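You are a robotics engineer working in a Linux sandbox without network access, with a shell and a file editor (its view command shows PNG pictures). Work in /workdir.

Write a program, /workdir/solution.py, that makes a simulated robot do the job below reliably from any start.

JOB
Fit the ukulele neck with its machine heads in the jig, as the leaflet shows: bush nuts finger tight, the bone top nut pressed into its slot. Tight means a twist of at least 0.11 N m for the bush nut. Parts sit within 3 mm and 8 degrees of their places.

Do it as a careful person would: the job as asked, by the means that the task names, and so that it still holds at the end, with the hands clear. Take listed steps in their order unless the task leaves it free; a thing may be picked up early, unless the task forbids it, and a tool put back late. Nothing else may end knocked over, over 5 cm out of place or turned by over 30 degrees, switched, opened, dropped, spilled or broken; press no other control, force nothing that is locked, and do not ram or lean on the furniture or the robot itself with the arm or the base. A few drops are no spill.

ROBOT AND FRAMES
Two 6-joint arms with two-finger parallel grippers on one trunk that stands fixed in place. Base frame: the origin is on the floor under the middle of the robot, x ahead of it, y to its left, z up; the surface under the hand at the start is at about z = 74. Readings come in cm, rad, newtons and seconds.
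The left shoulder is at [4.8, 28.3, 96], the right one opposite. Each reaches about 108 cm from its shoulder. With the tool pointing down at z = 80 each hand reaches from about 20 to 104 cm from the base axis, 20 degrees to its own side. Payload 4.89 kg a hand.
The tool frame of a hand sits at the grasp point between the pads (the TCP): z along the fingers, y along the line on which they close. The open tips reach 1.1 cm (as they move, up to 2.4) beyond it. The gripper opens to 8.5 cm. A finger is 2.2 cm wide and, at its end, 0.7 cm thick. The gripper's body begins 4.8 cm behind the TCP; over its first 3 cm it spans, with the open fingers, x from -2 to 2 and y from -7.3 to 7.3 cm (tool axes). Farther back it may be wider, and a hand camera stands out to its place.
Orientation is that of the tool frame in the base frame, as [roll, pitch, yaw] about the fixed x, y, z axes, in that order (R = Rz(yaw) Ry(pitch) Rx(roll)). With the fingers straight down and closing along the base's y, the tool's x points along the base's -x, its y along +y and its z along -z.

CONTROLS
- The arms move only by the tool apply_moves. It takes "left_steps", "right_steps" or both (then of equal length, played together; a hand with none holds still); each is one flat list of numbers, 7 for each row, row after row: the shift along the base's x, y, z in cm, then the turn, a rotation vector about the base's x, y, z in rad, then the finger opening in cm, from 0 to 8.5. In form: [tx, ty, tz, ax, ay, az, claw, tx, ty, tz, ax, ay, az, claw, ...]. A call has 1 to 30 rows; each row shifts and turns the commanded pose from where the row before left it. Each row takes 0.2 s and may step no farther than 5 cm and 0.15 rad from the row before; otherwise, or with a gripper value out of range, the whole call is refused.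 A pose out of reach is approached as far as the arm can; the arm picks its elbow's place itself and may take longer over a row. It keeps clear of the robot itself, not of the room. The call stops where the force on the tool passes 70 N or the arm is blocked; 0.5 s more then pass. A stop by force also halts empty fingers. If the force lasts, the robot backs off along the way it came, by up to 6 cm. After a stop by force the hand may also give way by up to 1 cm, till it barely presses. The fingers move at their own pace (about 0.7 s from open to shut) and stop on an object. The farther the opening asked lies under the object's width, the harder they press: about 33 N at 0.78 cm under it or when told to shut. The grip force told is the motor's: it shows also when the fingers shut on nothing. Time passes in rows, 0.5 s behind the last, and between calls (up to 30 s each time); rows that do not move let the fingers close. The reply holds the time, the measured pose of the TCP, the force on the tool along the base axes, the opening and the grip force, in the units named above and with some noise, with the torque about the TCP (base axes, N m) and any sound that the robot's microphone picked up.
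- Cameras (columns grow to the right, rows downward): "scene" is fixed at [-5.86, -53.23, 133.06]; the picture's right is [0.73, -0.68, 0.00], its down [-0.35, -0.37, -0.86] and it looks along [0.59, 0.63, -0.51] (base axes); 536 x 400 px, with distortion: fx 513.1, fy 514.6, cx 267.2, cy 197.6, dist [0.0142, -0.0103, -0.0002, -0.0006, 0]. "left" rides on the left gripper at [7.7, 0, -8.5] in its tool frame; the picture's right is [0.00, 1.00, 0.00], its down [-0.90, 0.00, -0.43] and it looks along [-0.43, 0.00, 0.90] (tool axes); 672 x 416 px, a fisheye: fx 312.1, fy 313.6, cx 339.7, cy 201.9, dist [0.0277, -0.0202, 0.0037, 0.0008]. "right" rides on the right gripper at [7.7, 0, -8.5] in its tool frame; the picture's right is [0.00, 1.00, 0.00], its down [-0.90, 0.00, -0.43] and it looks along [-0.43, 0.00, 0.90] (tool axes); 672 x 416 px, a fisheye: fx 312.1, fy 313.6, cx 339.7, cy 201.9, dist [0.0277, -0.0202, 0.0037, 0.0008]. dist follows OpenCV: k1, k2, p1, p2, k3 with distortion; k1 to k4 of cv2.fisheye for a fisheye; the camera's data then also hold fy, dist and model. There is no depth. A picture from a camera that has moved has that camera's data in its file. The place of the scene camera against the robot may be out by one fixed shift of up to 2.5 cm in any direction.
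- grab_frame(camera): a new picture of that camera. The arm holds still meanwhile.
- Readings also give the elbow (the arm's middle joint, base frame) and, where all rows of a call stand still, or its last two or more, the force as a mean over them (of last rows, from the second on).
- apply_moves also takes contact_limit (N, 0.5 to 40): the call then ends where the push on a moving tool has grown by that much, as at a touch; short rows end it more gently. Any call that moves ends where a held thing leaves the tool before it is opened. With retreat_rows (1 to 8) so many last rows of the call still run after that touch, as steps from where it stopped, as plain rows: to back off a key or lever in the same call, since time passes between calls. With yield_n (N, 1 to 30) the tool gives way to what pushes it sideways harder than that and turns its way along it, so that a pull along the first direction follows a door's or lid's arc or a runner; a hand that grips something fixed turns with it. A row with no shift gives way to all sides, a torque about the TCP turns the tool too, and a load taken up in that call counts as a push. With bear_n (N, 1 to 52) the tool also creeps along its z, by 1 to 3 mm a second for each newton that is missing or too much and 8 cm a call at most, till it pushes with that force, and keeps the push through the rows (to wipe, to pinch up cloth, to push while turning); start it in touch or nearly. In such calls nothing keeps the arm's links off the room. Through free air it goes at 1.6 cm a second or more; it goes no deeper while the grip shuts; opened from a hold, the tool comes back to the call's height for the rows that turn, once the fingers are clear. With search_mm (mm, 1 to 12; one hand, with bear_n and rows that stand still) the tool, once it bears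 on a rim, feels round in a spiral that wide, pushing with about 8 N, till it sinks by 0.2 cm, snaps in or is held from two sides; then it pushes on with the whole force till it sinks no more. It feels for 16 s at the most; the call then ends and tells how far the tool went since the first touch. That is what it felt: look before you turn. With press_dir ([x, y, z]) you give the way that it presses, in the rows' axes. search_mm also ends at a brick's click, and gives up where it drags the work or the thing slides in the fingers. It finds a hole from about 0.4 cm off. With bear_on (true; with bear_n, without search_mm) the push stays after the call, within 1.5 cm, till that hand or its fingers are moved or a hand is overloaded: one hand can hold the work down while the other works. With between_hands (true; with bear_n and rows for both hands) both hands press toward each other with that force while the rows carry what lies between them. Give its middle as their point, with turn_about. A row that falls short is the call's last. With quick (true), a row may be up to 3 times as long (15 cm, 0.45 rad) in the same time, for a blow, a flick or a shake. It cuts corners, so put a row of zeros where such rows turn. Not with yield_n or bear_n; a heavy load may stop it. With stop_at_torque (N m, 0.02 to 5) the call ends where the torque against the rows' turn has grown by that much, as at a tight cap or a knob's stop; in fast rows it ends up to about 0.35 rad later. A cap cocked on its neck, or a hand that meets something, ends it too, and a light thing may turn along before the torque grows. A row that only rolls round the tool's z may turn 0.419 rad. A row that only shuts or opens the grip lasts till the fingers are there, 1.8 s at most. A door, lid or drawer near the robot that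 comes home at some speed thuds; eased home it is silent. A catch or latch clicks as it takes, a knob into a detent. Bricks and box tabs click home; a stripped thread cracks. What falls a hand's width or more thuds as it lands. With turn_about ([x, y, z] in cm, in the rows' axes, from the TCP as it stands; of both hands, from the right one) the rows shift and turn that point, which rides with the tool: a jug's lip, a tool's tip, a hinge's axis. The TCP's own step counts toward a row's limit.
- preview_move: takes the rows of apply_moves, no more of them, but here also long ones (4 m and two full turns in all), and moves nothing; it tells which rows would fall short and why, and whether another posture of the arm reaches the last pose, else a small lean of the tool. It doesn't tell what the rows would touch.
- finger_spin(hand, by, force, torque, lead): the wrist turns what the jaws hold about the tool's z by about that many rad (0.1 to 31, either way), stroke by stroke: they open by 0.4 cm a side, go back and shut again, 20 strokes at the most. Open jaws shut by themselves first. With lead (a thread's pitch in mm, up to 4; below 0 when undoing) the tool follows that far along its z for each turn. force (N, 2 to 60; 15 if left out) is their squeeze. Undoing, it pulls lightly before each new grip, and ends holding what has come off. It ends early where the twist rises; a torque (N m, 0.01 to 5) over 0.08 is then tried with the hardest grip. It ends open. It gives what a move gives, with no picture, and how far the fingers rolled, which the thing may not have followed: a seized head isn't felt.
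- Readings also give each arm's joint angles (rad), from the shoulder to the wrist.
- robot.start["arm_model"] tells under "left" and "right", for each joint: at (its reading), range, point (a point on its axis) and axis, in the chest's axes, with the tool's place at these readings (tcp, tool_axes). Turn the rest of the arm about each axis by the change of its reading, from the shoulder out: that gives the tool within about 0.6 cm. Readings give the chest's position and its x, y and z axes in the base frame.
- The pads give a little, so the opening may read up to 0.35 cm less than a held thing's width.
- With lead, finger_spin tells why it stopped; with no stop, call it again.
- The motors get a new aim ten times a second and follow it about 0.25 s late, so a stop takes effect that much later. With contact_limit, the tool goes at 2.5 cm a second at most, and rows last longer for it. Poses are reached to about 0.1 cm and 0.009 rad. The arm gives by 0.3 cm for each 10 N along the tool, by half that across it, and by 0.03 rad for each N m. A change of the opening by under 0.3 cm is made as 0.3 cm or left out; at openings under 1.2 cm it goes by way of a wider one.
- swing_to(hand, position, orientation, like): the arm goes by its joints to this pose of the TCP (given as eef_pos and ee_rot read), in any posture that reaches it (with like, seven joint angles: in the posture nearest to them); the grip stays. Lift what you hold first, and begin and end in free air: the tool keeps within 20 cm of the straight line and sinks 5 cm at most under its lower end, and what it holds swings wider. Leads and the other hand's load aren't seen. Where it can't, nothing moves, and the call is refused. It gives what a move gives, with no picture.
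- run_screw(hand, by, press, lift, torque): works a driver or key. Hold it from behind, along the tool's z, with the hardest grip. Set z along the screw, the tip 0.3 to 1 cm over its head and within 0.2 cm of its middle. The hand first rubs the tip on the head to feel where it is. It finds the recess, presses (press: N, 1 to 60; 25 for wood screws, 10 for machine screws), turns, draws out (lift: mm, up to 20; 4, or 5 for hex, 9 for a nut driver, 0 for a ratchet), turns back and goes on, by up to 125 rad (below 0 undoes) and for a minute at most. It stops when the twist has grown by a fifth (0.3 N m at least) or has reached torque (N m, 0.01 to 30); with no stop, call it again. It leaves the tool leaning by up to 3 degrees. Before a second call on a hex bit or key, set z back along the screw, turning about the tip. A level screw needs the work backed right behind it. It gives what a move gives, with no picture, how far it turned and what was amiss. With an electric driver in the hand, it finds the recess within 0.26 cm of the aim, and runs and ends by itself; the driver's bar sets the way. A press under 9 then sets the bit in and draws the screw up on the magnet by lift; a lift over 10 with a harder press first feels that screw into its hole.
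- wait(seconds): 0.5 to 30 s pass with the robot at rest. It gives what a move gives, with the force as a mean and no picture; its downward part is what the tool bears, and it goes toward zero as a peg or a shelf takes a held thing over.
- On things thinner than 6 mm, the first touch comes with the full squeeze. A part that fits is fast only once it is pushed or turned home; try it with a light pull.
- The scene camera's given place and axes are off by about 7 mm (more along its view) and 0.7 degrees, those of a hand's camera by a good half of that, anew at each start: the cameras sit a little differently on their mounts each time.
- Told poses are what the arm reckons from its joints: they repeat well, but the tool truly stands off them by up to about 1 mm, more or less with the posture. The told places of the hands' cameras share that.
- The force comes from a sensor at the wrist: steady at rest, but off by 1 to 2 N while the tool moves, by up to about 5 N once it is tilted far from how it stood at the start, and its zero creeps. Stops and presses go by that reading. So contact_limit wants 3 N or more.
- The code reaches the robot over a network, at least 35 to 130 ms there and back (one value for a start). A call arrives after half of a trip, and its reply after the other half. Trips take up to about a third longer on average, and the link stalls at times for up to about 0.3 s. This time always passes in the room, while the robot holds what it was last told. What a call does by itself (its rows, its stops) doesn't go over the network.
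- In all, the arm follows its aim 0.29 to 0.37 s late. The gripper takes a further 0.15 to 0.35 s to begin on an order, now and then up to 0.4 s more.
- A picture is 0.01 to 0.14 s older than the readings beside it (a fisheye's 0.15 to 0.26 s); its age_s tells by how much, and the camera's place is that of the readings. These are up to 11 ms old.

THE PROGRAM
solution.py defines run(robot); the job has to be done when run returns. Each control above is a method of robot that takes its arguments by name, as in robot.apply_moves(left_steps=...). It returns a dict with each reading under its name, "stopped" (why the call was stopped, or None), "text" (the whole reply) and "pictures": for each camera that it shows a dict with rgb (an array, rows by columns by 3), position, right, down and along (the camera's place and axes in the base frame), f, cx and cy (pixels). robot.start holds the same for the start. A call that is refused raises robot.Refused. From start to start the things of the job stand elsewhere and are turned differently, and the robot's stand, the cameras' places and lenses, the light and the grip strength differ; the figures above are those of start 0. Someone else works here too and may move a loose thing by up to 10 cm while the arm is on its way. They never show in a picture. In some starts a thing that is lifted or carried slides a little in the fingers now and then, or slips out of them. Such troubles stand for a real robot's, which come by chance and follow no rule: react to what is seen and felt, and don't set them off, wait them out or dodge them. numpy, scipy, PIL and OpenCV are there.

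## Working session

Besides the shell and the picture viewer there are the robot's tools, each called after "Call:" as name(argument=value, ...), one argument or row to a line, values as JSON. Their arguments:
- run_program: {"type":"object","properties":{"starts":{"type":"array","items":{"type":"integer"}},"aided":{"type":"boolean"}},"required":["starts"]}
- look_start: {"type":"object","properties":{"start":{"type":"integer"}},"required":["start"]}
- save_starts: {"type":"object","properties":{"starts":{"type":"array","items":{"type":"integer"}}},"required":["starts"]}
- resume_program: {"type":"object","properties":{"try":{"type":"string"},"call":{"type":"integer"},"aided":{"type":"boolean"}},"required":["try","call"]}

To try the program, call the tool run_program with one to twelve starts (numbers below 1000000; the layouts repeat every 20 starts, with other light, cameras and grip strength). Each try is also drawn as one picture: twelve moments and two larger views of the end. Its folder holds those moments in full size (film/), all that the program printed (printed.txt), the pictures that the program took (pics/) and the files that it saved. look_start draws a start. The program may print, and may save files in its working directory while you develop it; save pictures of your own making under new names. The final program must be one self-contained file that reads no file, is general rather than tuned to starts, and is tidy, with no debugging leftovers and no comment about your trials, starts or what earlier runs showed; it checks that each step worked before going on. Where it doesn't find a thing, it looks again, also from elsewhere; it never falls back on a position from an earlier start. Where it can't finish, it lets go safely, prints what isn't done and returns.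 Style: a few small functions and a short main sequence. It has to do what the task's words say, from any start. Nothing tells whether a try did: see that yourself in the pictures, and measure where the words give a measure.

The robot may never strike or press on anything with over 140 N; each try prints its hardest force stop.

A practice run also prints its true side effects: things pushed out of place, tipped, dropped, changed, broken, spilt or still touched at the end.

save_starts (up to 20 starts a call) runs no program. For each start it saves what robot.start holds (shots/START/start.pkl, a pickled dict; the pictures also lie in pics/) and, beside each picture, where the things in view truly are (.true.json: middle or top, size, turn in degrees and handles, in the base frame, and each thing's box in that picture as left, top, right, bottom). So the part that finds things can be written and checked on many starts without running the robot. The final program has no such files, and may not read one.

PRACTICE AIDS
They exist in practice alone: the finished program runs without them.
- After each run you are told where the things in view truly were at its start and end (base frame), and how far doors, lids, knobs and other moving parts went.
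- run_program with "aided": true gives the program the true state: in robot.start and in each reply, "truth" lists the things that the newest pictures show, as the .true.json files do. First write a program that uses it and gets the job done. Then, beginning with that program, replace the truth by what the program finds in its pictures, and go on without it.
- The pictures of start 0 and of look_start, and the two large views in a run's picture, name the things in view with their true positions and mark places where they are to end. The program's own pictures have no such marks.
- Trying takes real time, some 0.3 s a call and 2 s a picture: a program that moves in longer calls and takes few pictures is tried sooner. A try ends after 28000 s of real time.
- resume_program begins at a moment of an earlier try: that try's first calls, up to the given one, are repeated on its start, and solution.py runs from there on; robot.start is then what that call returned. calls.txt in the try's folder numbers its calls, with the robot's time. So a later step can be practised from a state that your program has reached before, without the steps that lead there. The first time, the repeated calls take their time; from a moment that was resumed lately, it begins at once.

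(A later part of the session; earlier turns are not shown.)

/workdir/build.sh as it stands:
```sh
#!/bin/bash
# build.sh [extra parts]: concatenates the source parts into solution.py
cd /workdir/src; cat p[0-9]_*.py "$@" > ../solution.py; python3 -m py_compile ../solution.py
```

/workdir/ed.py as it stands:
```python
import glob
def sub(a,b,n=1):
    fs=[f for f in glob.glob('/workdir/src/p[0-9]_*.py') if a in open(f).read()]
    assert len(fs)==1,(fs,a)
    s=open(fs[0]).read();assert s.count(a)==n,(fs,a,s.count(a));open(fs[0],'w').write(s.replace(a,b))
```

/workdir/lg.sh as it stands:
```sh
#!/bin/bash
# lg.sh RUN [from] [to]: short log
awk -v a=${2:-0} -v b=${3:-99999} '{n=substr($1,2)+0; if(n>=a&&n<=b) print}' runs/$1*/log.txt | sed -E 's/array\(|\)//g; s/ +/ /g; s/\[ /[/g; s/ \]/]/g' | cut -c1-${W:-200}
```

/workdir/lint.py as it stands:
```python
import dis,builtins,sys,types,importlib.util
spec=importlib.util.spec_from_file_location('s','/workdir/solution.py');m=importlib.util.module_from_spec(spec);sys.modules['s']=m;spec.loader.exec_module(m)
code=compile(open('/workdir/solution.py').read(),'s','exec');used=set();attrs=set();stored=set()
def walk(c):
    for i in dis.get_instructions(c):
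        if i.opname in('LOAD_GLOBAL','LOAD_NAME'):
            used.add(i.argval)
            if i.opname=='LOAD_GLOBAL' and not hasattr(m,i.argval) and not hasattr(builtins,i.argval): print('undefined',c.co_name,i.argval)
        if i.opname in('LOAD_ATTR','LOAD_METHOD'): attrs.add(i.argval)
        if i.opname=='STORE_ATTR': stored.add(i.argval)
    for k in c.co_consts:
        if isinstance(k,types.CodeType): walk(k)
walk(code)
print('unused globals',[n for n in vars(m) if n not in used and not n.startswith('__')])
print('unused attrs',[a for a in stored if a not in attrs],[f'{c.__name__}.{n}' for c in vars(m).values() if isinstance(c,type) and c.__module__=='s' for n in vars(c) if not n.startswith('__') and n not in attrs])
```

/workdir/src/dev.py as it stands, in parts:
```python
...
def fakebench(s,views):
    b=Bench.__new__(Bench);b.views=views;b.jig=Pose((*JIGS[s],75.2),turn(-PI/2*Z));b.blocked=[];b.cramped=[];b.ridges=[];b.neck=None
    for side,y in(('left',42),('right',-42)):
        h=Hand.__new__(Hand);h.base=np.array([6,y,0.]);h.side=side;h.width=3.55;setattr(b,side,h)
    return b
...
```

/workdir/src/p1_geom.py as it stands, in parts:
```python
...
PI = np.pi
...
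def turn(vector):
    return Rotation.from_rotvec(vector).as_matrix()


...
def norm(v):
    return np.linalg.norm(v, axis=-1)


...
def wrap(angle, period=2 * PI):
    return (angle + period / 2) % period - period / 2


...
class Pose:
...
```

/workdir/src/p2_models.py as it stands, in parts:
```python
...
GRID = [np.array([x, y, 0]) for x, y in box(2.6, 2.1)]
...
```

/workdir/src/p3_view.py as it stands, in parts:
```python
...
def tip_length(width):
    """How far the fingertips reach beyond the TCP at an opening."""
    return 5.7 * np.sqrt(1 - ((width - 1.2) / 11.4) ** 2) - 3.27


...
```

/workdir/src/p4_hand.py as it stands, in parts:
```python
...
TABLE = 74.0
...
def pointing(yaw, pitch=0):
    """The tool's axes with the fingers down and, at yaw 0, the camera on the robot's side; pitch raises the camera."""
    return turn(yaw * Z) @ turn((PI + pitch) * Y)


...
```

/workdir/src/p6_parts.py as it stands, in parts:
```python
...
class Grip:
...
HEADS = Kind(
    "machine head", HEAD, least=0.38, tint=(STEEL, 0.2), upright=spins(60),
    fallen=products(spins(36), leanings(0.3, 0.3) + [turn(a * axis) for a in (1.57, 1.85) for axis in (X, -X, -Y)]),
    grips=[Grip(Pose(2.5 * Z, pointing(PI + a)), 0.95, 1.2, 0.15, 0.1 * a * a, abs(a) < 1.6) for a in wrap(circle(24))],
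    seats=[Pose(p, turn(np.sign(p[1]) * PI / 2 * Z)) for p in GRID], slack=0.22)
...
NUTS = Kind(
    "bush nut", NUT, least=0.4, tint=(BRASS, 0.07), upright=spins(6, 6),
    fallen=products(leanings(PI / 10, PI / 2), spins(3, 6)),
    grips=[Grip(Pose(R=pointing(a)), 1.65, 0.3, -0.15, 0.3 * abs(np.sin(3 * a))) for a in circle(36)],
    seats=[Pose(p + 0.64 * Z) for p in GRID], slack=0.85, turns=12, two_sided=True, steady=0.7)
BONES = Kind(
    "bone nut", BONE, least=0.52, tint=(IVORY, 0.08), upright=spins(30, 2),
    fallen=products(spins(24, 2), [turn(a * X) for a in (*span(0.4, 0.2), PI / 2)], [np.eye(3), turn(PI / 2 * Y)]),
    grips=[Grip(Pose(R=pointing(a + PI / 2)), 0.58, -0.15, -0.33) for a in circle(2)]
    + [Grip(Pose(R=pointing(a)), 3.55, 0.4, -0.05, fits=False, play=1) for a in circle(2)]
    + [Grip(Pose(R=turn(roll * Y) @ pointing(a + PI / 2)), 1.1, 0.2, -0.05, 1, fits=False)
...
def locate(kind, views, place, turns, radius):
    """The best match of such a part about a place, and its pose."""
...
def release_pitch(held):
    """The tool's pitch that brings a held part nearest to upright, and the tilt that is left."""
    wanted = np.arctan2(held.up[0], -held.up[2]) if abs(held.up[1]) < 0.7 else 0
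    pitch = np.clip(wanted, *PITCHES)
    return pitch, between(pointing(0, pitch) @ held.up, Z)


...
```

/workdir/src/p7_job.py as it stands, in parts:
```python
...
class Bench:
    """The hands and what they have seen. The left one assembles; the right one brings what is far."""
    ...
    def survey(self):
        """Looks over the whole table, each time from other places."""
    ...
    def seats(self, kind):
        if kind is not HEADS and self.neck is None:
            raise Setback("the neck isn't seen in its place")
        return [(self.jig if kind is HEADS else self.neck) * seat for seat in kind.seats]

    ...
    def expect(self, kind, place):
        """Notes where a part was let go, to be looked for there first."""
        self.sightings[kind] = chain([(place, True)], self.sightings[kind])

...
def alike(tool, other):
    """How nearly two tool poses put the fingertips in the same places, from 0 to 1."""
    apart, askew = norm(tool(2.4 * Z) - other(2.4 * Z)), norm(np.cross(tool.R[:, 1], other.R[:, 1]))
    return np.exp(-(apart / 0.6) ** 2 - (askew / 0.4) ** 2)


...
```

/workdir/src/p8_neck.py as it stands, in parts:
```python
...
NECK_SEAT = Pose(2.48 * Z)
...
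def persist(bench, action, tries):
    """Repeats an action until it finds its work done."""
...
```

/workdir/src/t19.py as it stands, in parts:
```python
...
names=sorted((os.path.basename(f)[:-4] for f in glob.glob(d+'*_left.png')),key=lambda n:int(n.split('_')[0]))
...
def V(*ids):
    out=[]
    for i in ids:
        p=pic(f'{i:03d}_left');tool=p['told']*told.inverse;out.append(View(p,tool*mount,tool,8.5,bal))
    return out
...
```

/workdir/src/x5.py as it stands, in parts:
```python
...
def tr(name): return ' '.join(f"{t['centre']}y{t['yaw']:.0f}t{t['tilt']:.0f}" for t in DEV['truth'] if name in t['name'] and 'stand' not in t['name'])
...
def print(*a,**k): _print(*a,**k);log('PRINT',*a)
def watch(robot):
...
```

```bash
cd /workdir && cat runs/058_start262/printed.txt | cut -c1-210 | head -30; ./lg.sh 058 | grep -v "search\|PRINT" | tail -50
```

```text
variant -0.25 0 part <[47.92 22.23 75.38] y100.7 t104.9> tool <[45.06 21.67 76.71] y-169.5 t165.6> depth 0.4 x -0.0 cost 2.37 [45.5, 23.2, 75.0]y-168t104 [56.2, 25.4, 76.3]y176t0 [49.4, 11.5, 76.3]y96t0 [53.6, 
  at <[45.   21.67 76.7 ] y-169.4 t165.6> w 0.97
  lifted True 0.97 [45.5, 23.2, 81.0]y-169t103 [56.2, 25.4, 76.3]y176t0 [49.4, 11.5, 76.3]y96t0 [53.6, 5.9, 76.3]y-102t0
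variant -0.12 0 part <[47.97 22.22 75.4 ] y99.8 t105.7> tool <[45.38 21.78 76.56] y-170.2 t173.1> depth 0.58 x 0.0 cost 3.75 [45.5, 23.2, 75.0]y-170t104 [56.2, 25.4, 76.3]y176t0 [49.4, 11.5, 76.3]y96t0 [53.6, 5
  at <[45.41 21.66 76.54] y-170.3 t173.1> w 0.97
  lifted True 0.97 [45.6, 23.2, 81.0]y-169t104 [56.2, 25.4, 76.3]y176t0 [49.4, 11.5, 76.3]y96t0 [53.6, 5.9, 76.3]y-102t0
variant -0.25 -0.2 part <[48.02 22.07 75.44] y98.8 t105.9> tool <[45.36 21.66 76.68] y-171.3 t165.7> depth 0.5 x 0.2 cost 4.6 [45.6, 23.1, 75.0]y-170t104 [56.2, 25.4, 76.3]y176t0 [49.4, 11.5, 76.3]y96t0 [53.6, 
  at <[45.44 21.69 76.7 ] y-171.4 t165.7> w 0.97
  lifted True 0.97 [45.8, 23.2, 81.0]y-173t104 [56.2, 25.4, 76.3]y176t0 [49.4, 11.5, 76.3]y96t0 [53.6, 5.9, 76.3]y-102t0
variant -0.45 -0.4 part <[48.27 22.05 75.41] y97.3 t106.0> tool <[45.39 21.67 76.68] y-172.9 t154.2> depth 0.45 x 0.4 cost 2.87 [45.9, 23.2, 75.0]y-172t104 [56.2, 25.4, 76.3]y176t0 [49.4, 11.5, 76.3]y96t0 [53.6
  at <[45.43 21.6  76.73] y-172.5 t154.2> w 0.97
  lifted True 0.97 [46.2, 23.1, 81.3]y-175t90 [56.2, 25.4, 76.3]y176t0 [49.4, 11.5, 76.3]y96t0 [53.6, 5.9, 76.3]y-102t0
variant -0.25 0 part <[48.62 22.04 75.18] y96.1 t91.7> tool <[45.69 21.73 76.88] y-173.8 t165.7> depth 0.6 x 0.0 cost 0.52 [46.2, 23.2, 75.3]y167t90 [56.2, 25.4, 76.3]y176t0 [49.4, 11.5, 76.3]y96t0 [53.6, 5.9, 
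  at <[45.73 21.78 76.93] y-173.5 t165.6> w 0.97
  lifted True 0.97 [46.3, 23.2, 81.2]y123t90 [56.2, 25.4, 76.3]y176t0 [49.4, 11.5, 76.3]y96t0 [53.6, 5.9, 76.3]y-102t0
variant -0.25 0.2 part <[48.62 22.12 75.2 ] y94.4 t90.9> tool <[45.48 21.87 76.91] y-175.7 t165.7> depth 0.57 x -0.2 cost 0.49 [46.3, 23.3, 75.3]y166t90 [56.2, 25.4, 76.3]y176t0 [49.4, 11.5, 76.3]y96t0 [53.6, 5
Traceback (most recent call last):
  File "solution.py", line 1433, in run
    if not take(b,h,tool,grip,max(.15,depth-grip.shallowest)): print('  miss');continue
           ~~~~^^^^^^^^^^^^^^^^^^^^^^^^^^^^^^^^^^^^^^^^^^^^^^
  File "solution.py", line 1346, in g
    try: r=f(*a,**k)
           ~^^^^^^^^
  File "solution.py", line 982, in take
    hand.grip(grip.shut)
    ~~~~~~~~~^^^^^^^^^^^
[16 127s] locate machine head [#12,#14,#16] [48. , 22.2, 75.] [492] 1.80 -> [0.58,<[47.92 22.23 75.38] y100.7 t104.9>]
[18 136s] feel left [0.02, 0.02, -4.92] 0.50 -> 0.03
[20 139s] weigh -0.6 -0.68 None
[21 142s] feel left [0.6 , 0.16, -2.42] 0.25 -> -0.01
[22 143s] take -> True
[28 153s] feel left [-0. , -0. , -1.5] -> -0.05
[37 166s] locate machine head [#33,#35,#37] [47.92, 22.23, 75.] [492] 1.80 -> [0.58,<[47.97 22.22 75.4] y99.8 t105.7>]
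[39 174s] feel left [0.03, 0.01, -5.03] 0.50 -> -0.05
[41 177s] weigh -0.7 -0.73 -0.68
[42 180s] feel left [0.29, 0.05, -2.48] 0.25 -> 0.01
[43 182s] take -> True
[49 192s] feel left [-0. , -0. , -1.5] -> -0.02
[58 205s] locate machine head [#54,#56,#58] [47.97, 22.22, 75.] [492] 1.80 -> [0.60,<[48.02 22.07 75.44] y98.8 t105.9>]
[60 213s] feel left [-0.03, -0.05, -4.95] 0.50 -> -0.09
[62 216s] weigh -0.2 -0.18 -0.73
[63 219s] feel left [0.61, 0.11, -2.42] 0.25 -> 0.01
[64 221s] take -> True
[70 231s] feel left [-0. , -0. , -1.5] -> -0.04
[79 244s] locate machine head [#75,#77,#79] [48.02, 22.07, 75.] [492] 1.80 -> [0.59,<[48.27 22.05 75.41] y97.3 t106.0>]
[81 253s] feel left [0.01, 0.07, -5.02] 0.50 -> 0.05
[83 256s] weigh -0.5 -0.52 -0.18
[84 259s] feel left [1.08, 0.15, -2.25] 0.25 -> 0.08
[85 260s] take -> True
[91 270s] feel left [-0. , -0. , -1.5] -> 0.02
[100 284s] locate machine head [#96,#98,#100] [48.27, 22.05, 75.] [492] 1.80 -> [0.53,<[48.62 22.04 75.18] y96.1 t91.7>]
[102 292s] feel left [0.05, 0.01, -4.75] 0.50 -> -0.02
[105 296s] weigh -0.5 -0.52 -0.52
[106 299s] feel left [0.62, 0.06, -2.42] 0.25 -> 0.03
[107 300s] take -> True
[113 310s] feel left [-0. , -0. , -1.5] -> 0.01
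[122 323s] locate machine head [#118,#120,#122] [48.62, 22.04, 75.] [492] 1.80 -> [0.54,<[48.62 22.12 75.2] y94.4 t90.9>]
[124 332s] feel left [0.04, 0.02, -4.69] 0.50 -> -0.04
[126 334s] weigh -0.1 -0.15 -0.52
[127 337s] feel left [0.62, 0.06, -2.42] 0.25 -> 0.10
[128 339s] !! apply_moves stopped in row 2 (left hand: the held thing left the tool; the commanded pose is now the measured one []
[128 339s] take RAISED Setback('stopped in row 2 (left hand: the held thing left the tool; the commanded pose is now the measured one'
```

```bash
cd /workdir && python3 - <<'E'
from ed import sub
sub('''    steady: float = 0.35    # the tilt from which it falls back upright
''','''    steady: float = 0.35    # the tilt from which it falls back upright
    pitches: tuple = (-0.45, -0.25, -0.12, 0)   # those of the tool at which it may be taken when it has fallen
''')
sub('''for p in GRID], slack=0.22)''','''for p in GRID], slack=0.22, steady=0.5, pitches=(-0.25, -0.12, 0))''')
sub('''        pitches = [lean] * int(-0.4 < lean < 0.8) + ([0.6] if level else [-0.45, -0.25, -0.12, 0])''',
    '''        pitches = (lean,) * int(-0.4 < lean < 0.8) + ((0.6,) if level else kind.pitches)''')
sub('''        self.cramped = []  ''','''        self.tried = []                             # the holds that haven't got a fallen part upright
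        self.cramped = []  ''')
sub('''def choose_grasp(bench, hand, kind, part, seat, views):
    """The cheapest grasp that is clear of everything else and hasn't failed before."""
''','''def manner(tool, held):
    """What tells one hold from another wherever the part lies: its place in the fingers and their pitch."""
    return np.r_[held.p, 2 * tool.R[2, 0]]


def choose_grasp(bench, hand, kind, part, seat, views):
    """The cheapest grasp that is clear of everything else and hasn't failed before."""
''')
sub('''            cost += 2 * sum(alike(tool, failed) for failed in bench.blocked)
''','''            cost += 2 * sum(alike(tool, failed) for failed in bench.blocked)
            cost += 0.4 * sum(np.exp(-(norm(manner(tool, held) - other) / 0.25) ** 2) for other in bench.tried)
''')
sub('''    tool, held, grip, fits = choose_grasp(bench, hand, kind, part, seat, views)
''','''    if part.tilt < 1:
        bench.tried.clear()
    tool, held, grip, fits = choose_grasp(bench, hand, kind, part, seat, views)
    if part.tilt >= 1:
        bench.tried.append(manner(tool, held))
''')
E
sed -i 's/b.cramped=\[\]/b.cramped=[];b.tried=[]/' src/dev.py
awk 'length>120' src/p*
cd src && cat > t20.py <<'E'
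from t19 import *
def show(tag,b,kind,part,views,n=1):
    b.tried=[]
    for k in range(n):
        seat=b.jig*(kind.seats[0] if kind is HEADS else NECK_SEAT*kind.seats[0])
        tool,held,grip,fits=choose_grasp(b,b.left,kind,part,seat,views);b.tried.append(manner(tool,held))
        g=held(grip.pose.p)
        print(tag,k,'pitch %.2f'%np.arctan2(tool.R[2,0],-tool.R[2,2]),'w',grip.width,'x %.2f'%g[0],'depth %.2f'%(tip_length(grip.width)-g[2]),'roll %.2f'%tool.R[2,1],'release',np.round(release_pitch(held),2),fits)
views=V(339,341,343);b=fakebench(2,views)
q,part=locate(HEADS,views,np.array((48,22.2,75.)),HEADS.upright+HEADS.fallen,1.8)
show('real',b,HEADS,part,views,6)
import __main__,dev,t19
bare=V(*(int(n.split('_')[0]) for n in names[1:7]))
def lying(kind,R):
    P=Pose((48,22.2,0),R);return P+(TABLE-P(kind.model[:,:3])[:,2].min())*Z
choose_grasp.__globals__['clash']=lambda bench,tools,widths,views:np.zeros(len(tools))
for yaw in (0.3,2.0,4):
  for tag,R in (('y+90',turn(PI/2*X)),('y+105',turn(1.83*X)),('y-90',turn(-PI/2*X)),('y-105',turn(-1.83*X)),('key90',turn(-PI/2*Y)),('key105',turn(-1.83*Y)),('up',np.eye(3))):
    show(f'{tag} {yaw}',b,HEADS,lying(HEADS,turn(yaw*Z)@R),views)
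show('bone side',b,BONES,lying(BONES,turn(.4*Z)@turn(PI/2*Y)),views,6)
show('nut side',b,NUTS,lying(NUTS,turn(.4*Z)@turn(PI/2*X)),views,5)
E
time python3 t20.py
```

```text
<[ 66.65  27.78 104.5 ] yaw -180.0 tilt 179.9> [[-1.    -0.001 -0.001]
 [-0.001  1.    -0.   ]
 [ 0.001 -0.    -1.   ]]
real 0 pitch -0.12 w 0.95 x -0.20 depth 0.56 roll 0.01 release [1.22 0.51] False
real 1 pitch -0.12 w 0.95 x -0.60 depth 0.52 roll 0.01 release [1.22 0.51] False
real 2 pitch -0.12 w 0.95 x -0.20 depth 0.56 roll 0.01 release [1.22 0.51] False
real 3 pitch -0.12 w 0.95 x -0.80 depth 0.49 roll 0.01 release [1.22 0.51] False
real 4 pitch -0.12 w 0.95 x -0.40 depth 0.54 roll 0.01 release [1.22 0.51] False
real 5 pitch -0.12 w 0.95 x -0.20 depth 0.21 roll 0.26 release [1.22 0.52] False
y+90 0.3 0 pitch -0.25 w 0.95 x -0.20 depth 1.05 roll 0.00 release [1.22 0.1 ] False
y+105 0.3 0 pitch -0.25 w 0.95 x -0.00 depth 0.58 roll 0.00 release [1.22 0.36] False
y-90 0.3 0 pitch -0.25 w 0.95 x -0.00 depth 0.65 roll 0.00 release [1.22 0.1 ] False
y-105 0.3 0 pitch -0.25 w 0.95 x 0.00 depth 0.42 roll 0.00 release [1.22 0.36] False
key90 0.3 0 pitch -0.25 w 0.95 x 0.00 depth 0.65 roll 0.00 release [1.22 0.1 ] False
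key105 0.3 0 pitch -0.25 w 0.95 x -0.80 depth 0.22 roll 0.00 release [1.22 0.36] False
up 0.3 0 pitch -0.00 w 0.95 x -0.00 depth 1.20 roll 0.00 release [-0.  0.] True
y+90 2.0 0 pitch -0.25 w 0.95 x -0.20 depth 1.05 roll 0.00 release [1.22 0.1 ] False
y+105 2.0 0 pitch -0.25 w 0.95 x 0.00 depth 0.58 roll 0.00 release [1.22 0.36] False
y-90 2.0 0 pitch -0.25 w 0.95 x -0.00 depth 0.65 roll 0.00 release [1.22 0.1 ] False
y-105 2.0 0 pitch -0.25 w 0.95 x 0.00 depth 0.42 roll 0.00 release [1.22 0.36] False
key90 2.0 0 pitch -0.25 w 0.95 x 0.00 depth 0.65 roll 0.00 release [1.22 0.1 ] False
key105 2.0 0 pitch -0.25 w 0.95 x -0.80 depth 0.22 roll 0.00 release [1.22 0.36] False
up 2.0 0 pitch -0.00 w 0.95 x 0.00 depth 1.20 roll 0.00 release [-0.  0.] True
y+90 4 0 pitch -0.25 w 0.95 x -0.20 depth 1.05 roll 0.00 release [1.22 0.1 ] False
y+105 4 0 pitch -0.25 w 0.95 x 0.00 depth 0.58 roll 0.00 release [1.22 0.36] False
y-90 4 0 pitch -0.00 w 0.95 x 0.00 depth 0.90 roll -0.00 release [-0.3   1.27] False
y-105 4 0 pitch -0.12 w 0.95 x -0.20 depth 0.17 roll -0.25 release [1.22 0.5 ] False
key90 4 0 pitch -0.25 w 0.95 x -0.00 depth 0.65 roll 0.00 release [1.22 0.1 ] False
key105 4 0 pitch -0.25 w 0.95 x -0.80 depth 0.22 roll 0.00 release [1.22 0.36] False
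up 4 0 pitch -0.00 w 0.95 x -0.00 depth 1.20 roll 0.00 release [-0.  0.] True
bone side 0 pitch -0.12 w 3.55 x -0.80 depth -0.02 roll 0.00 release [1.22 0.23] False
bone side 1 pitch -0.12 w 3.55 x -0.60 depth 0.01 roll 0.00 release [1.22 0.23] False
bone side 2 pitch -0.12 w 3.55 x -1.00 depth -0.04 roll 0.00 release [1.22 0.23] False
bone side 3 pitch -0.12 w 3.55 x -0.40 depth 0.03 roll 0.00 release [1.22 0.23] False
bone side 4 pitch -0.00 w 3.55 x -0.80 depth 0.21 roll 0.00 release [1.22 0.35] False
bone side 5 pitch -0.12 w 3.55 x -0.80 depth -0.02 roll 0.00 release [1.22 0.23] False
nut side 0 pitch -0.25 w 1.65 x -0.80 depth 0.26 roll 0.00 release [1.22 0.1 ] False
nut side 1 pitch -0.45 w 1.65 x -0.40 depth 0.08 roll 0.00 release [1.12 0.  ] False
nut side 2 pitch -0.12 w 1.65 x -0.80 depth 0.30 roll 0.00 release [1.22 0.23] False
nut side 3 pitch -0.25 w 1.65 x -0.40 depth 0.04 roll 0.17 release [1.22 0.1 ] False
nut side 4 pitch -0.45 w 1.65 x -0.80 depth -0.12 roll 0.00 release [1.12 0.  ] False
real	0m4.173s
user	0m4.083s
sys	0m0.076s
```

```bash
cd /workdir && python3 - <<'E'
from ed import sub
sub('''    pitches: tuple = (-0.45, -0.25, -0.12, 0)   # those of the tool at which it may be taken when it has fallen
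''','')
sub('''    grounded: bool = False  # whether the fingertips must bear on the ground
''','''    grounded: bool = False  # whether the fingertips must bear on the ground
    pitches: tuple = (-0.45, -0.25, -0.12, 0)   # the tool's, where the part has fallen over
''')
sub('''    grips=[Grip(Pose(2.5 * Z, pointing(PI + a)), 0.95, 1.2, 0.15, 0.1 * a * a, abs(a) < 1.6) for a in wrap(circle(24))],
''','''    grips=[Grip(Pose(2.5 * Z, pointing(PI + a)), 0.95, 1.2, 0.15, 0.1 * a * a, abs(a) < 1.6, pitches=())
           for a in wrap(circle(24))]
    + [Grip(Pose(height * Z, pointing(a)), 0.95, 1.2, 0.25, 1, fits=False, play=0, pitches=pitches)
       for a in circle(24) for height, pitches in ((2.5, (-0.25, -0.12, 0)), (2.2, (-0.45,)))],
''')
sub(''', steady=0.5, pitches=(-0.25, -0.12, 0))''',''', steady=0.45)''')
sub('''else kind.pitches)''','''else grip.pitches)''')
E
awk 'length>120' src/p*; cd src; python3 t20.py | grep -v "bone\|nut"
```

```text
<[ 66.65  27.78 104.5 ] yaw -180.0 tilt 179.9> [[-1.    -0.001 -0.001]
 [-0.001  1.    -0.   ]
 [ 0.001 -0.    -1.   ]]
real 0 pitch -0.25 w 0.95 x -0.00 depth 0.46 roll 0.01 release [1.22 0.38] False
real 1 pitch -0.25 w 0.95 x -0.00 depth 0.46 roll 0.01 release [1.22 0.38] False
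real 2 pitch -0.25 w 0.95 x -0.00 depth 0.46 roll 0.01 release [1.22 0.38] False
real 3 pitch -0.25 w 0.95 x -0.00 depth 0.46 roll 0.01 release [1.22 0.38] False
real 4 pitch -0.25 w 0.95 x -0.00 depth 0.46 roll 0.01 release [1.22 0.38] False
real 5 pitch -0.12 w 0.95 x 0.00 depth 0.59 roll 0.01 release [1.22 0.51] False
y+90 0.3 0 pitch -0.25 w 0.95 x -0.00 depth 0.74 roll 0.26 release [1.22 0.1 ] False
y+105 0.3 0 pitch -0.25 w 0.95 x -0.00 depth 0.58 roll 0.00 release [1.22 0.36] False
y-90 0.3 0 pitch -0.25 w 0.95 x -0.00 depth 0.65 roll 0.00 release [1.22 0.1 ] False
y-105 0.3 0 pitch -0.25 w 0.95 x 0.00 depth 0.42 roll 0.00 release [1.22 0.36] False
key90 0.3 0 pitch -0.25 w 0.95 x 0.00 depth 0.65 roll 0.00 release [1.22 0.1 ] False
key105 0.3 0 pitch -0.45 w 0.95 x -0.00 depth 0.31 roll 0.00 release [1.22 0.16] False
up 0.3 0 pitch -0.00 w 0.95 x -0.00 depth 1.20 roll 0.00 release [-0.  0.] True
y+90 2.0 0 pitch -0.25 w 0.95 x 0.00 depth 0.74 roll 0.26 release [1.22 0.1 ] False
y+105 2.0 0 pitch -0.25 w 0.95 x 0.00 depth 0.58 roll 0.00 release [1.22 0.36] False
y-90 2.0 0 pitch -0.25 w 0.95 x -0.00 depth 0.65 roll 0.00 release [1.22 0.1 ] False
y-105 2.0 0 pitch -0.25 w 0.95 x 0.00 depth 0.42 roll 0.00 release [1.22 0.36] False
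key90 2.0 0 pitch -0.25 w 0.95 x 0.00 depth 0.65 roll 0.00 release [1.22 0.1 ] False
key105 2.0 0 pitch -0.45 w 0.95 x 0.00 depth 0.31 roll 0.00 release [1.22 0.16] False
up 2.0 0 pitch -0.00 w 0.95 x 0.00 depth 1.20 roll 0.00 release [-0.  0.] True
y+90 4 0 pitch -0.25 w 0.95 x 0.00 depth 0.74 roll 0.26 release [1.22 0.1 ] False
y+105 4 0 pitch -0.25 w 0.95 x 0.00 depth 0.58 roll 0.00 release [1.22 0.36] False
y-90 4 0 pitch -0.00 w 0.95 x 0.00 depth 0.90 roll -0.00 release [-0.3   1.27] False
y-105 4 0 pitch -0.00 w 0.95 x 0.00 depth 0.33 roll -0.25 release [1.22 0.62] False
key90 4 0 pitch -0.25 w 0.95 x -0.00 depth 0.65 roll 0.00 release [1.22 0.1 ] False
key105 4 0 pitch -0.45 w 0.95 x -0.00 depth 0.31 roll 0.00 release [1.22 0.16] False
up 4 0 pitch -0.00 w 0.95 x -0.00 depth 1.20 roll 0.00 release [-0.  0.] True
```

```bash
cd /workdir && python3 - <<'E'
from ed import sub
sub('0.95, 1.2, 0.25, 1, fits=False','0.95, 0.6, 0.25, 1, fits=False')
sub('cost += 0.4 * sum(np.exp','cost += 0.6 * sum(np.exp')
E
cd src; python3 t20.py | grep "real\| 0.3 0\|bone\|nut"
cat > x16.py <<'E'

# ---- dev: right and fit the lying head
def run(robot):
    r=robot.apply_moves(left_steps=[0,0,0,0,0,0,8.5]*5,right_steps=[0,0,0,0,0,0,8.5]*5)
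    pics={s:robot.grab_frame(camera=s)['pictures'][s] for s in('left','right')}
    robot.start=dict(r,pictures=pics,arm_model={s:dict(point=[(6,y,0)]) for s,y in(('left',42),('right',-42))})
    watch(robot)
    b=Bench(robot);b.survey();b.expect(HEADS,np.array((48,22.2,75.)))
    for k in range(2):
        persist(b,partial(work,partial(fill,kind=HEADS)),1)
        robot.grab_frame(camera='left');print(tr('machine'))
E
cd ..; ./build.sh x5.py x16.py
```

```text
real 0 pitch -0.25 w 0.95 x -0.00 depth 0.46 roll 0.01 release [1.22 0.38] False
real 1 pitch -0.25 w 0.95 x -0.00 depth 0.46 roll 0.01 release [1.22 0.38] False
real 2 pitch -0.25 w 0.95 x -0.00 depth 0.46 roll 0.01 release [1.22 0.38] False
real 3 pitch -0.12 w 0.95 x 0.00 depth 0.59 roll 0.01 release [1.22 0.51] False
real 4 pitch -0.25 w 0.95 x -0.00 depth 0.46 roll 0.01 release [1.22 0.38] False
real 5 pitch -0.45 w 0.95 x -0.00 depth 0.36 roll 0.01 release [1.22 0.18] False
y+90 0.3 0 pitch -0.25 w 0.95 x -0.00 depth 0.60 roll 0.00 release [1.22 0.1 ] False
y+105 0.3 0 pitch -0.25 w 0.95 x -0.00 depth 0.58 roll 0.00 release [1.22 0.36] False
y-90 0.3 0 pitch -0.25 w 0.95 x -0.00 depth 0.60 roll 0.00 release [1.22 0.1 ] False
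y-105 0.3 0 pitch -0.25 w 0.95 x 0.00 depth 0.42 roll 0.00 release [1.22 0.36] False
key90 0.3 0 pitch -0.25 w 0.95 x 0.00 depth 0.60 roll 0.00 release [1.22 0.1 ] False
key105 0.3 0 pitch -0.45 w 0.95 x -0.00 depth 0.31 roll 0.00 release [1.22 0.16] False
up 0.3 0 pitch -0.00 w 0.95 x -0.00 depth 1.20 roll 0.00 release [-0.  0.] True
bone side 0 pitch -0.12 w 3.55 x -0.80 depth -0.02 roll 0.00 release [1.22 0.23] False
bone side 1 pitch -0.12 w 3.55 x -0.60 depth 0.01 roll 0.00 release [1.22 0.23] False
bone side 2 pitch -0.12 w 3.55 x -1.00 depth -0.04 roll 0.00 release [1.22 0.23] False
bone side 3 pitch -0.12 w 3.55 x -0.40 depth 0.03 roll 0.00 release [1.22 0.23] False
bone side 4 pitch -0.00 w 3.55 x -0.80 depth 0.21 roll 0.00 release [1.22 0.35] False
bone side 5 pitch -0.12 w 3.55 x -0.20 depth 0.05 roll 0.00 release [1.22 0.23] False
nut side 0 pitch -0.25 w 1.65 x -0.80 depth 0.26 roll 0.00 release [1.22 0.1 ] False
nut side 1 pitch -0.45 w 1.65 x -0.40 depth 0.08 roll 0.00 release [1.12 0.  ] False
nut side 2 pitch -0.12 w 1.65 x -0.80 depth 0.30 roll 0.00 release [1.22 0.23] False
nut side 3 pitch -0.25 w 1.65 x -0.40 depth 0.04 roll 0.17 release [1.22 0.1 ] False
nut side 4 pitch -0.45 w 1.65 x -0.80 depth -0.12 roll 0.00 release [1.12 0.  ] False
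```

Call:
resume_program(
  try="057_start262",
  call=51,
  aided=true,
)

```text
start 262: the program ran to its end; ended at 263 s after 98 calls; force stops 0; side effects: none; picture: runs/059_start262/film.png
truly, at the start (base frame, cm): ukulele neck middle [39.1, -2.4, 76.7], turned -86.0 degrees; machine head middle [50.0, 27.2, 76.3], turned 11.0 degrees; bush washer middle [53.3, -2.5, 75.7], turned -90.0 degrees; machine head middle [56.2, 25.4, 76.3], turned 176.0 degrees; bush washer middle [53.3, -6.7, 75.7], turned -90.0 degrees; machine head middle [49.4, 11.5, 76.3], turned 96.0 degrees; bush washer middle [53.3, -10.9, 75.7], turned -90.0 degrees; machine head middle [53.6, 5.9, 76.3], turned -102.0 degrees; bush washer middle [53.3, -15.1, 75.7], turned -90.0 degrees; bush nut middle [52.9, 34.9, 74.4], turned 61.0 degrees; bush nut middle [53.7, -20.4, 75.2], turned -16.0 degrees; bush nut middle [57.1, -6.3, 74.4], turned -19.0 degrees; bush nut middle [49.4, -23.8, 74.8], turned -179.0 degrees; bone top nut middle [43.9, -25.5, 74.5], turned -86.0 degrees; address label middle [58.8, 39.0, 81.5], turned -90.0 degrees; label feeder middle [63.1, 39.0, 77.7], turned -90.0 degrees
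truly, at the end (base frame, cm): ukulele neck middle [39.1, -2.4, 76.7], turned -86.0 degrees; machine head middle [60.5, 17.3, 77.5], turned 90.0 degrees; bush washer middle [53.3, -2.5, 75.7], turned -90.0 degrees; machine head middle [56.2, 25.4, 76.3], turned 176.0 degrees; bush washer middle [53.3, -6.7, 75.7], turned -90.0 degrees; machine head middle [49.4, 11.5, 76.3], turned 96.0 degrees; bush washer middle [53.3, -10.9, 75.7], turned -90.0 degrees; machine head middle [53.6, 5.9, 76.3], turned -102.0 degrees; bush washer middle [53.3, -15.1, 75.7], turned -90.0 degrees; bush nut middle [52.9, 34.9, 74.4], turned 61.0 degrees; bush nut middle [53.7, -20.4, 75.2], turned -16.0 degrees; bush nut middle [57.1, -6.3, 74.4], turned -19.0 degrees; bush nut middle [49.4, -23.8, 74.8], turned -179.0 degrees; bone top nut middle [43.9, -25.5, 74.5], turned -86.0 degrees; address label middle [58.8, 39.0, 81.5], turned -90.0 degrees; label feeder middle [63.1, 39.0, 77.7], turned -90.0 degrees
truly, parts that move: blue mailer right inner wall turns from 90 (shut) to 0 (open) degrees: -0 at the start, -0 to -0 on the way, -0 at the end; blue mailer right wall top turns from 90 (shut) to 0 (open) degrees: -0 at the start, -0 to -0 on the way, -0 at the end
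[43.0, 36.8, 76.3]y-97t0 [56.2, 25.4, 76.3]y176t0 [49.4, 11.5, 76.3]y96t0 [53.6, 5.9, 76.3]y-102t0
[60.5, 17.3, 77.5]y90t0 [56.2, 25.4, 76.3]y176t0 [49.4, 11.5, 76.3]y96t0 [53.6, 5.9, 76.3]y-102t0
```

```bash
cd /workdir && cp v/solution_057.py solution.py; ./lg.sh 059 | grep -v "search\|seated" | tail -50
```

```text
[27 138s] survey -> None
[33 152s] INSPECT <[63.99 14.61 75.29] y-89.9 t0.0> None truth neck [39.1, -2.4, 76.7]y-86t0 real 59
[39 159s] locate machine head [#35,#37,#39] [48. , 22.2, 75.] [492] 1.80 -> [0.60,<[47.93 22.23 75.49] y101.0 t105.9>]
[39 159s] choose_grasp -> [<[45.09 21.66 76.72] y-169.1 t165.7>,<[-2.5 -0. 1.92] y90.0 t88.4>,grip0.95,False]
[41 168s] feel left [0.09, -0.02, -4.81] 0.50 -> 0.02
[43 171s] weigh -0.1 -0.16 None
[44 174s] feel left [0.6 , 0.15, -2.42] 0.25 -> -0.01
[45 175s] take -> True
[47 178s] weigh 0.5 0.41 -0.16
[47 178s] free_spot left 1.22 -> <[41.5 37. 74.] y82.0 t110.1>
[50 189s] feel left [-0.02, 0.15, -5.76] 0.50 -> -0.12
[51 193s] feel left [-0., -0., -4.] 0.20 -> 1.76
[54 198s] set_down left machine head -> None
[55 198s] PRINT [43.0, 36.8, 76.3]y-97t0 [56.2, 25.4, 76.3]y176t0 [49.4, 11.5, 76.3]y96t0 [53.6, 5.9, 76.3]y-102t0
[62 208s] INSPECT <[63.99 14.61 75.29] y-89.9 t0.0> None truth neck [39.1, -2.4, 76.7]y-86t0 real 112
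[68 216s] locate machine head [#64,#66,#68] [41.59, 37.01, 74.4] [492] 1.80 -> [0.65,<[41.54 37.21 74.13] y-7.0 t0.0>]
[68 216s] choose_grasp -> [<[41.54 37.21 77.86] y-37.0 t180.0>,<[-0. 0. 3.73] y-30.0 t180.0>,grip0.95,True]
[70 225s] feel left [0.04, 0.02, -3.65] 0.50 -> -0.01
[72 228s] weigh -0.6 -0.52 -0.16
[73 230s] feel left [0. , 0. , -2.5] 0.25 -> -0.00
[74 232s] take -> True
[76 234s] weigh 0.7 0.64 -0.52
[79 240s] check_hold -> True
[82 245s] feel left [-0. , -0. , -1.5] 0.25 -> 0.02
[86 251s] feel left [-0. , -0. , -1.27] 0.10 -> 0.38
[91 259s] feel left [-0. , -0. , -1.28] 0.10 -> 0.35
[91 259s] insert -> True
[95 263s] PRINT [60.5, 17.3, 77.5]y90t0 [56.2, 25.4, 76.3]y176t0 [49.4, 11.5, 76.3]y96t0 [53.6, 5.9, 76.3]y-102t0
```

```bash
cd /workdir && ./build.sh && python3 lint.py && awk 'length>120' solution.py | wc -l && cp solution.py v/solution_060.py && diff v/solution_057.py solution.py; nproc; for d in runs/057_* runs/055_*; do echo $d $(stat -c %y $d/solution.py | cut -c12-19) $(stat -c %y $d/printed.txt | cut -c12-19) $(stat -c %y $(ls -tr $d/pics/* | head -1) | cut -c12-19) $(stat -c %y $d/film.png | cut -c12-19) $(wc -l < $d/calls.txt); done
```

```text
unused globals ['run']
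unused attrs [] []
0
645a646
>     pitches: tuple = (-0.45, -0.25, -0.12, 0)   # the tool's, where the part has fallen over
668,669c669,673
<     grips=[Grip(Pose(2.5 * Z, pointing(PI + a)), 0.95, 1.2, 0.15, 0.1 * a * a, abs(a) < 1.6) for a in wrap(circle(24))],
<     seats=[Pose(p, turn(np.sign(p[1]) * PI / 2 * Z)) for p in GRID], slack=0.22)
---
>     grips=[Grip(Pose(2.5 * Z, pointing(PI + a)), 0.95, 1.2, 0.15, 0.1 * a * a, abs(a) < 1.6, pitches=())
>            for a in wrap(circle(24))]
>     + [Grip(Pose(height * Z, pointing(a)), 0.95, 0.6, 0.25, 1, fits=False, play=0, pitches=pitches)
>        for a in circle(24) for height, pitches in ((2.5, (-0.25, -0.12, 0)), (2.2, (-0.45,)))],
>     seats=[Pose(p, turn(np.sign(p[1]) * PI / 2 * Z)) for p in GRID], slack=0.22, steady=0.45)
821c825
<         pitches = [lean] * int(-0.4 < lean < 0.8) + ([0.6] if level else [-0.45, -0.25, -0.12, 0])
---
>         pitches = (lean,) * int(-0.4 < lean < 0.8) + ((0.6,) if level else grip.pitches)
847a852
>         self.tried = []                             # the holds that haven't got a fallen part upright
954a960,964
> def manner(tool, held):
>     """What tells one hold from another wherever the part lies: its place in the fingers and their pitch."""
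>     return np.r_[held.p, 2 * tool.R[2, 0]]
> 
> 
961a972
>             cost += 0.6 * sum(np.exp(-(norm(manner(tool, held) - other) / 0.25) ** 2) for other in bench.tried)
1055a1067,1068
>     if part.tilt < 1:
>         bench.tried.clear()
1056a1070,1071
>     if part.tilt >= 1:
>         bench.tried.append(manner(tool, held))
2
runs/057_start260 05:43:10 06:44:19 00:00:00 00:00:00 984
runs/057_start261 05:43:57 06:38:50 00:00:00 00:00:00 806
runs/057_start262 05:43:09 07:52:14 00:00:00 00:00:00 1807
runs/057_start263 05:43:12 06:38:23 00:00:00 00:00:00 769
runs/057_start264 05:43:12 06:36:15 00:00:00 00:00:00 738
runs/057_start265 05:42:21 06:40:06 00:00:00 00:00:00 831
runs/057_start266 05:42:21 06:45:49 00:00:00 00:00:00 978
runs/057_start267 05:42:22 06:41:48 00:00:00 00:00:00 902
runs/057_start272 05:43:57 06:40:08 00:00:00 00:00:00 804
runs/057_start277 05:42:22 06:44:11 00:00:00 00:00:00 866
runs/055_start250 03:34:12 04:29:44 00:00:00 00:00:00 814
runs/055_start251 03:35:28 04:27:40 00:00:00 00:00:00 766
runs/055_start252 03:34:44 04:56:25 00:00:00 00:00:00 1441
runs/055_start253 03:34:11 04:31:41 00:00:00 00:00:00 815
runs/055_start254 03:34:49 04:24:49 00:00:00 00:00:00 748
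runs/055_start255 03:34:47 04:41:12 00:00:00 00:00:00 1024
runs/055_start256 03:34:45 04:23:57 00:00:00 00:00:00 672
runs/055_start257 03:35:20 04:29:43 00:00:00 00:00:00 799
runs/055_start258 03:34:12 04:43:35 00:00:00 00:00:00 1116
runs/055_start259 03:34:12 04:33:13 00:00:00 00:00:00 898
```

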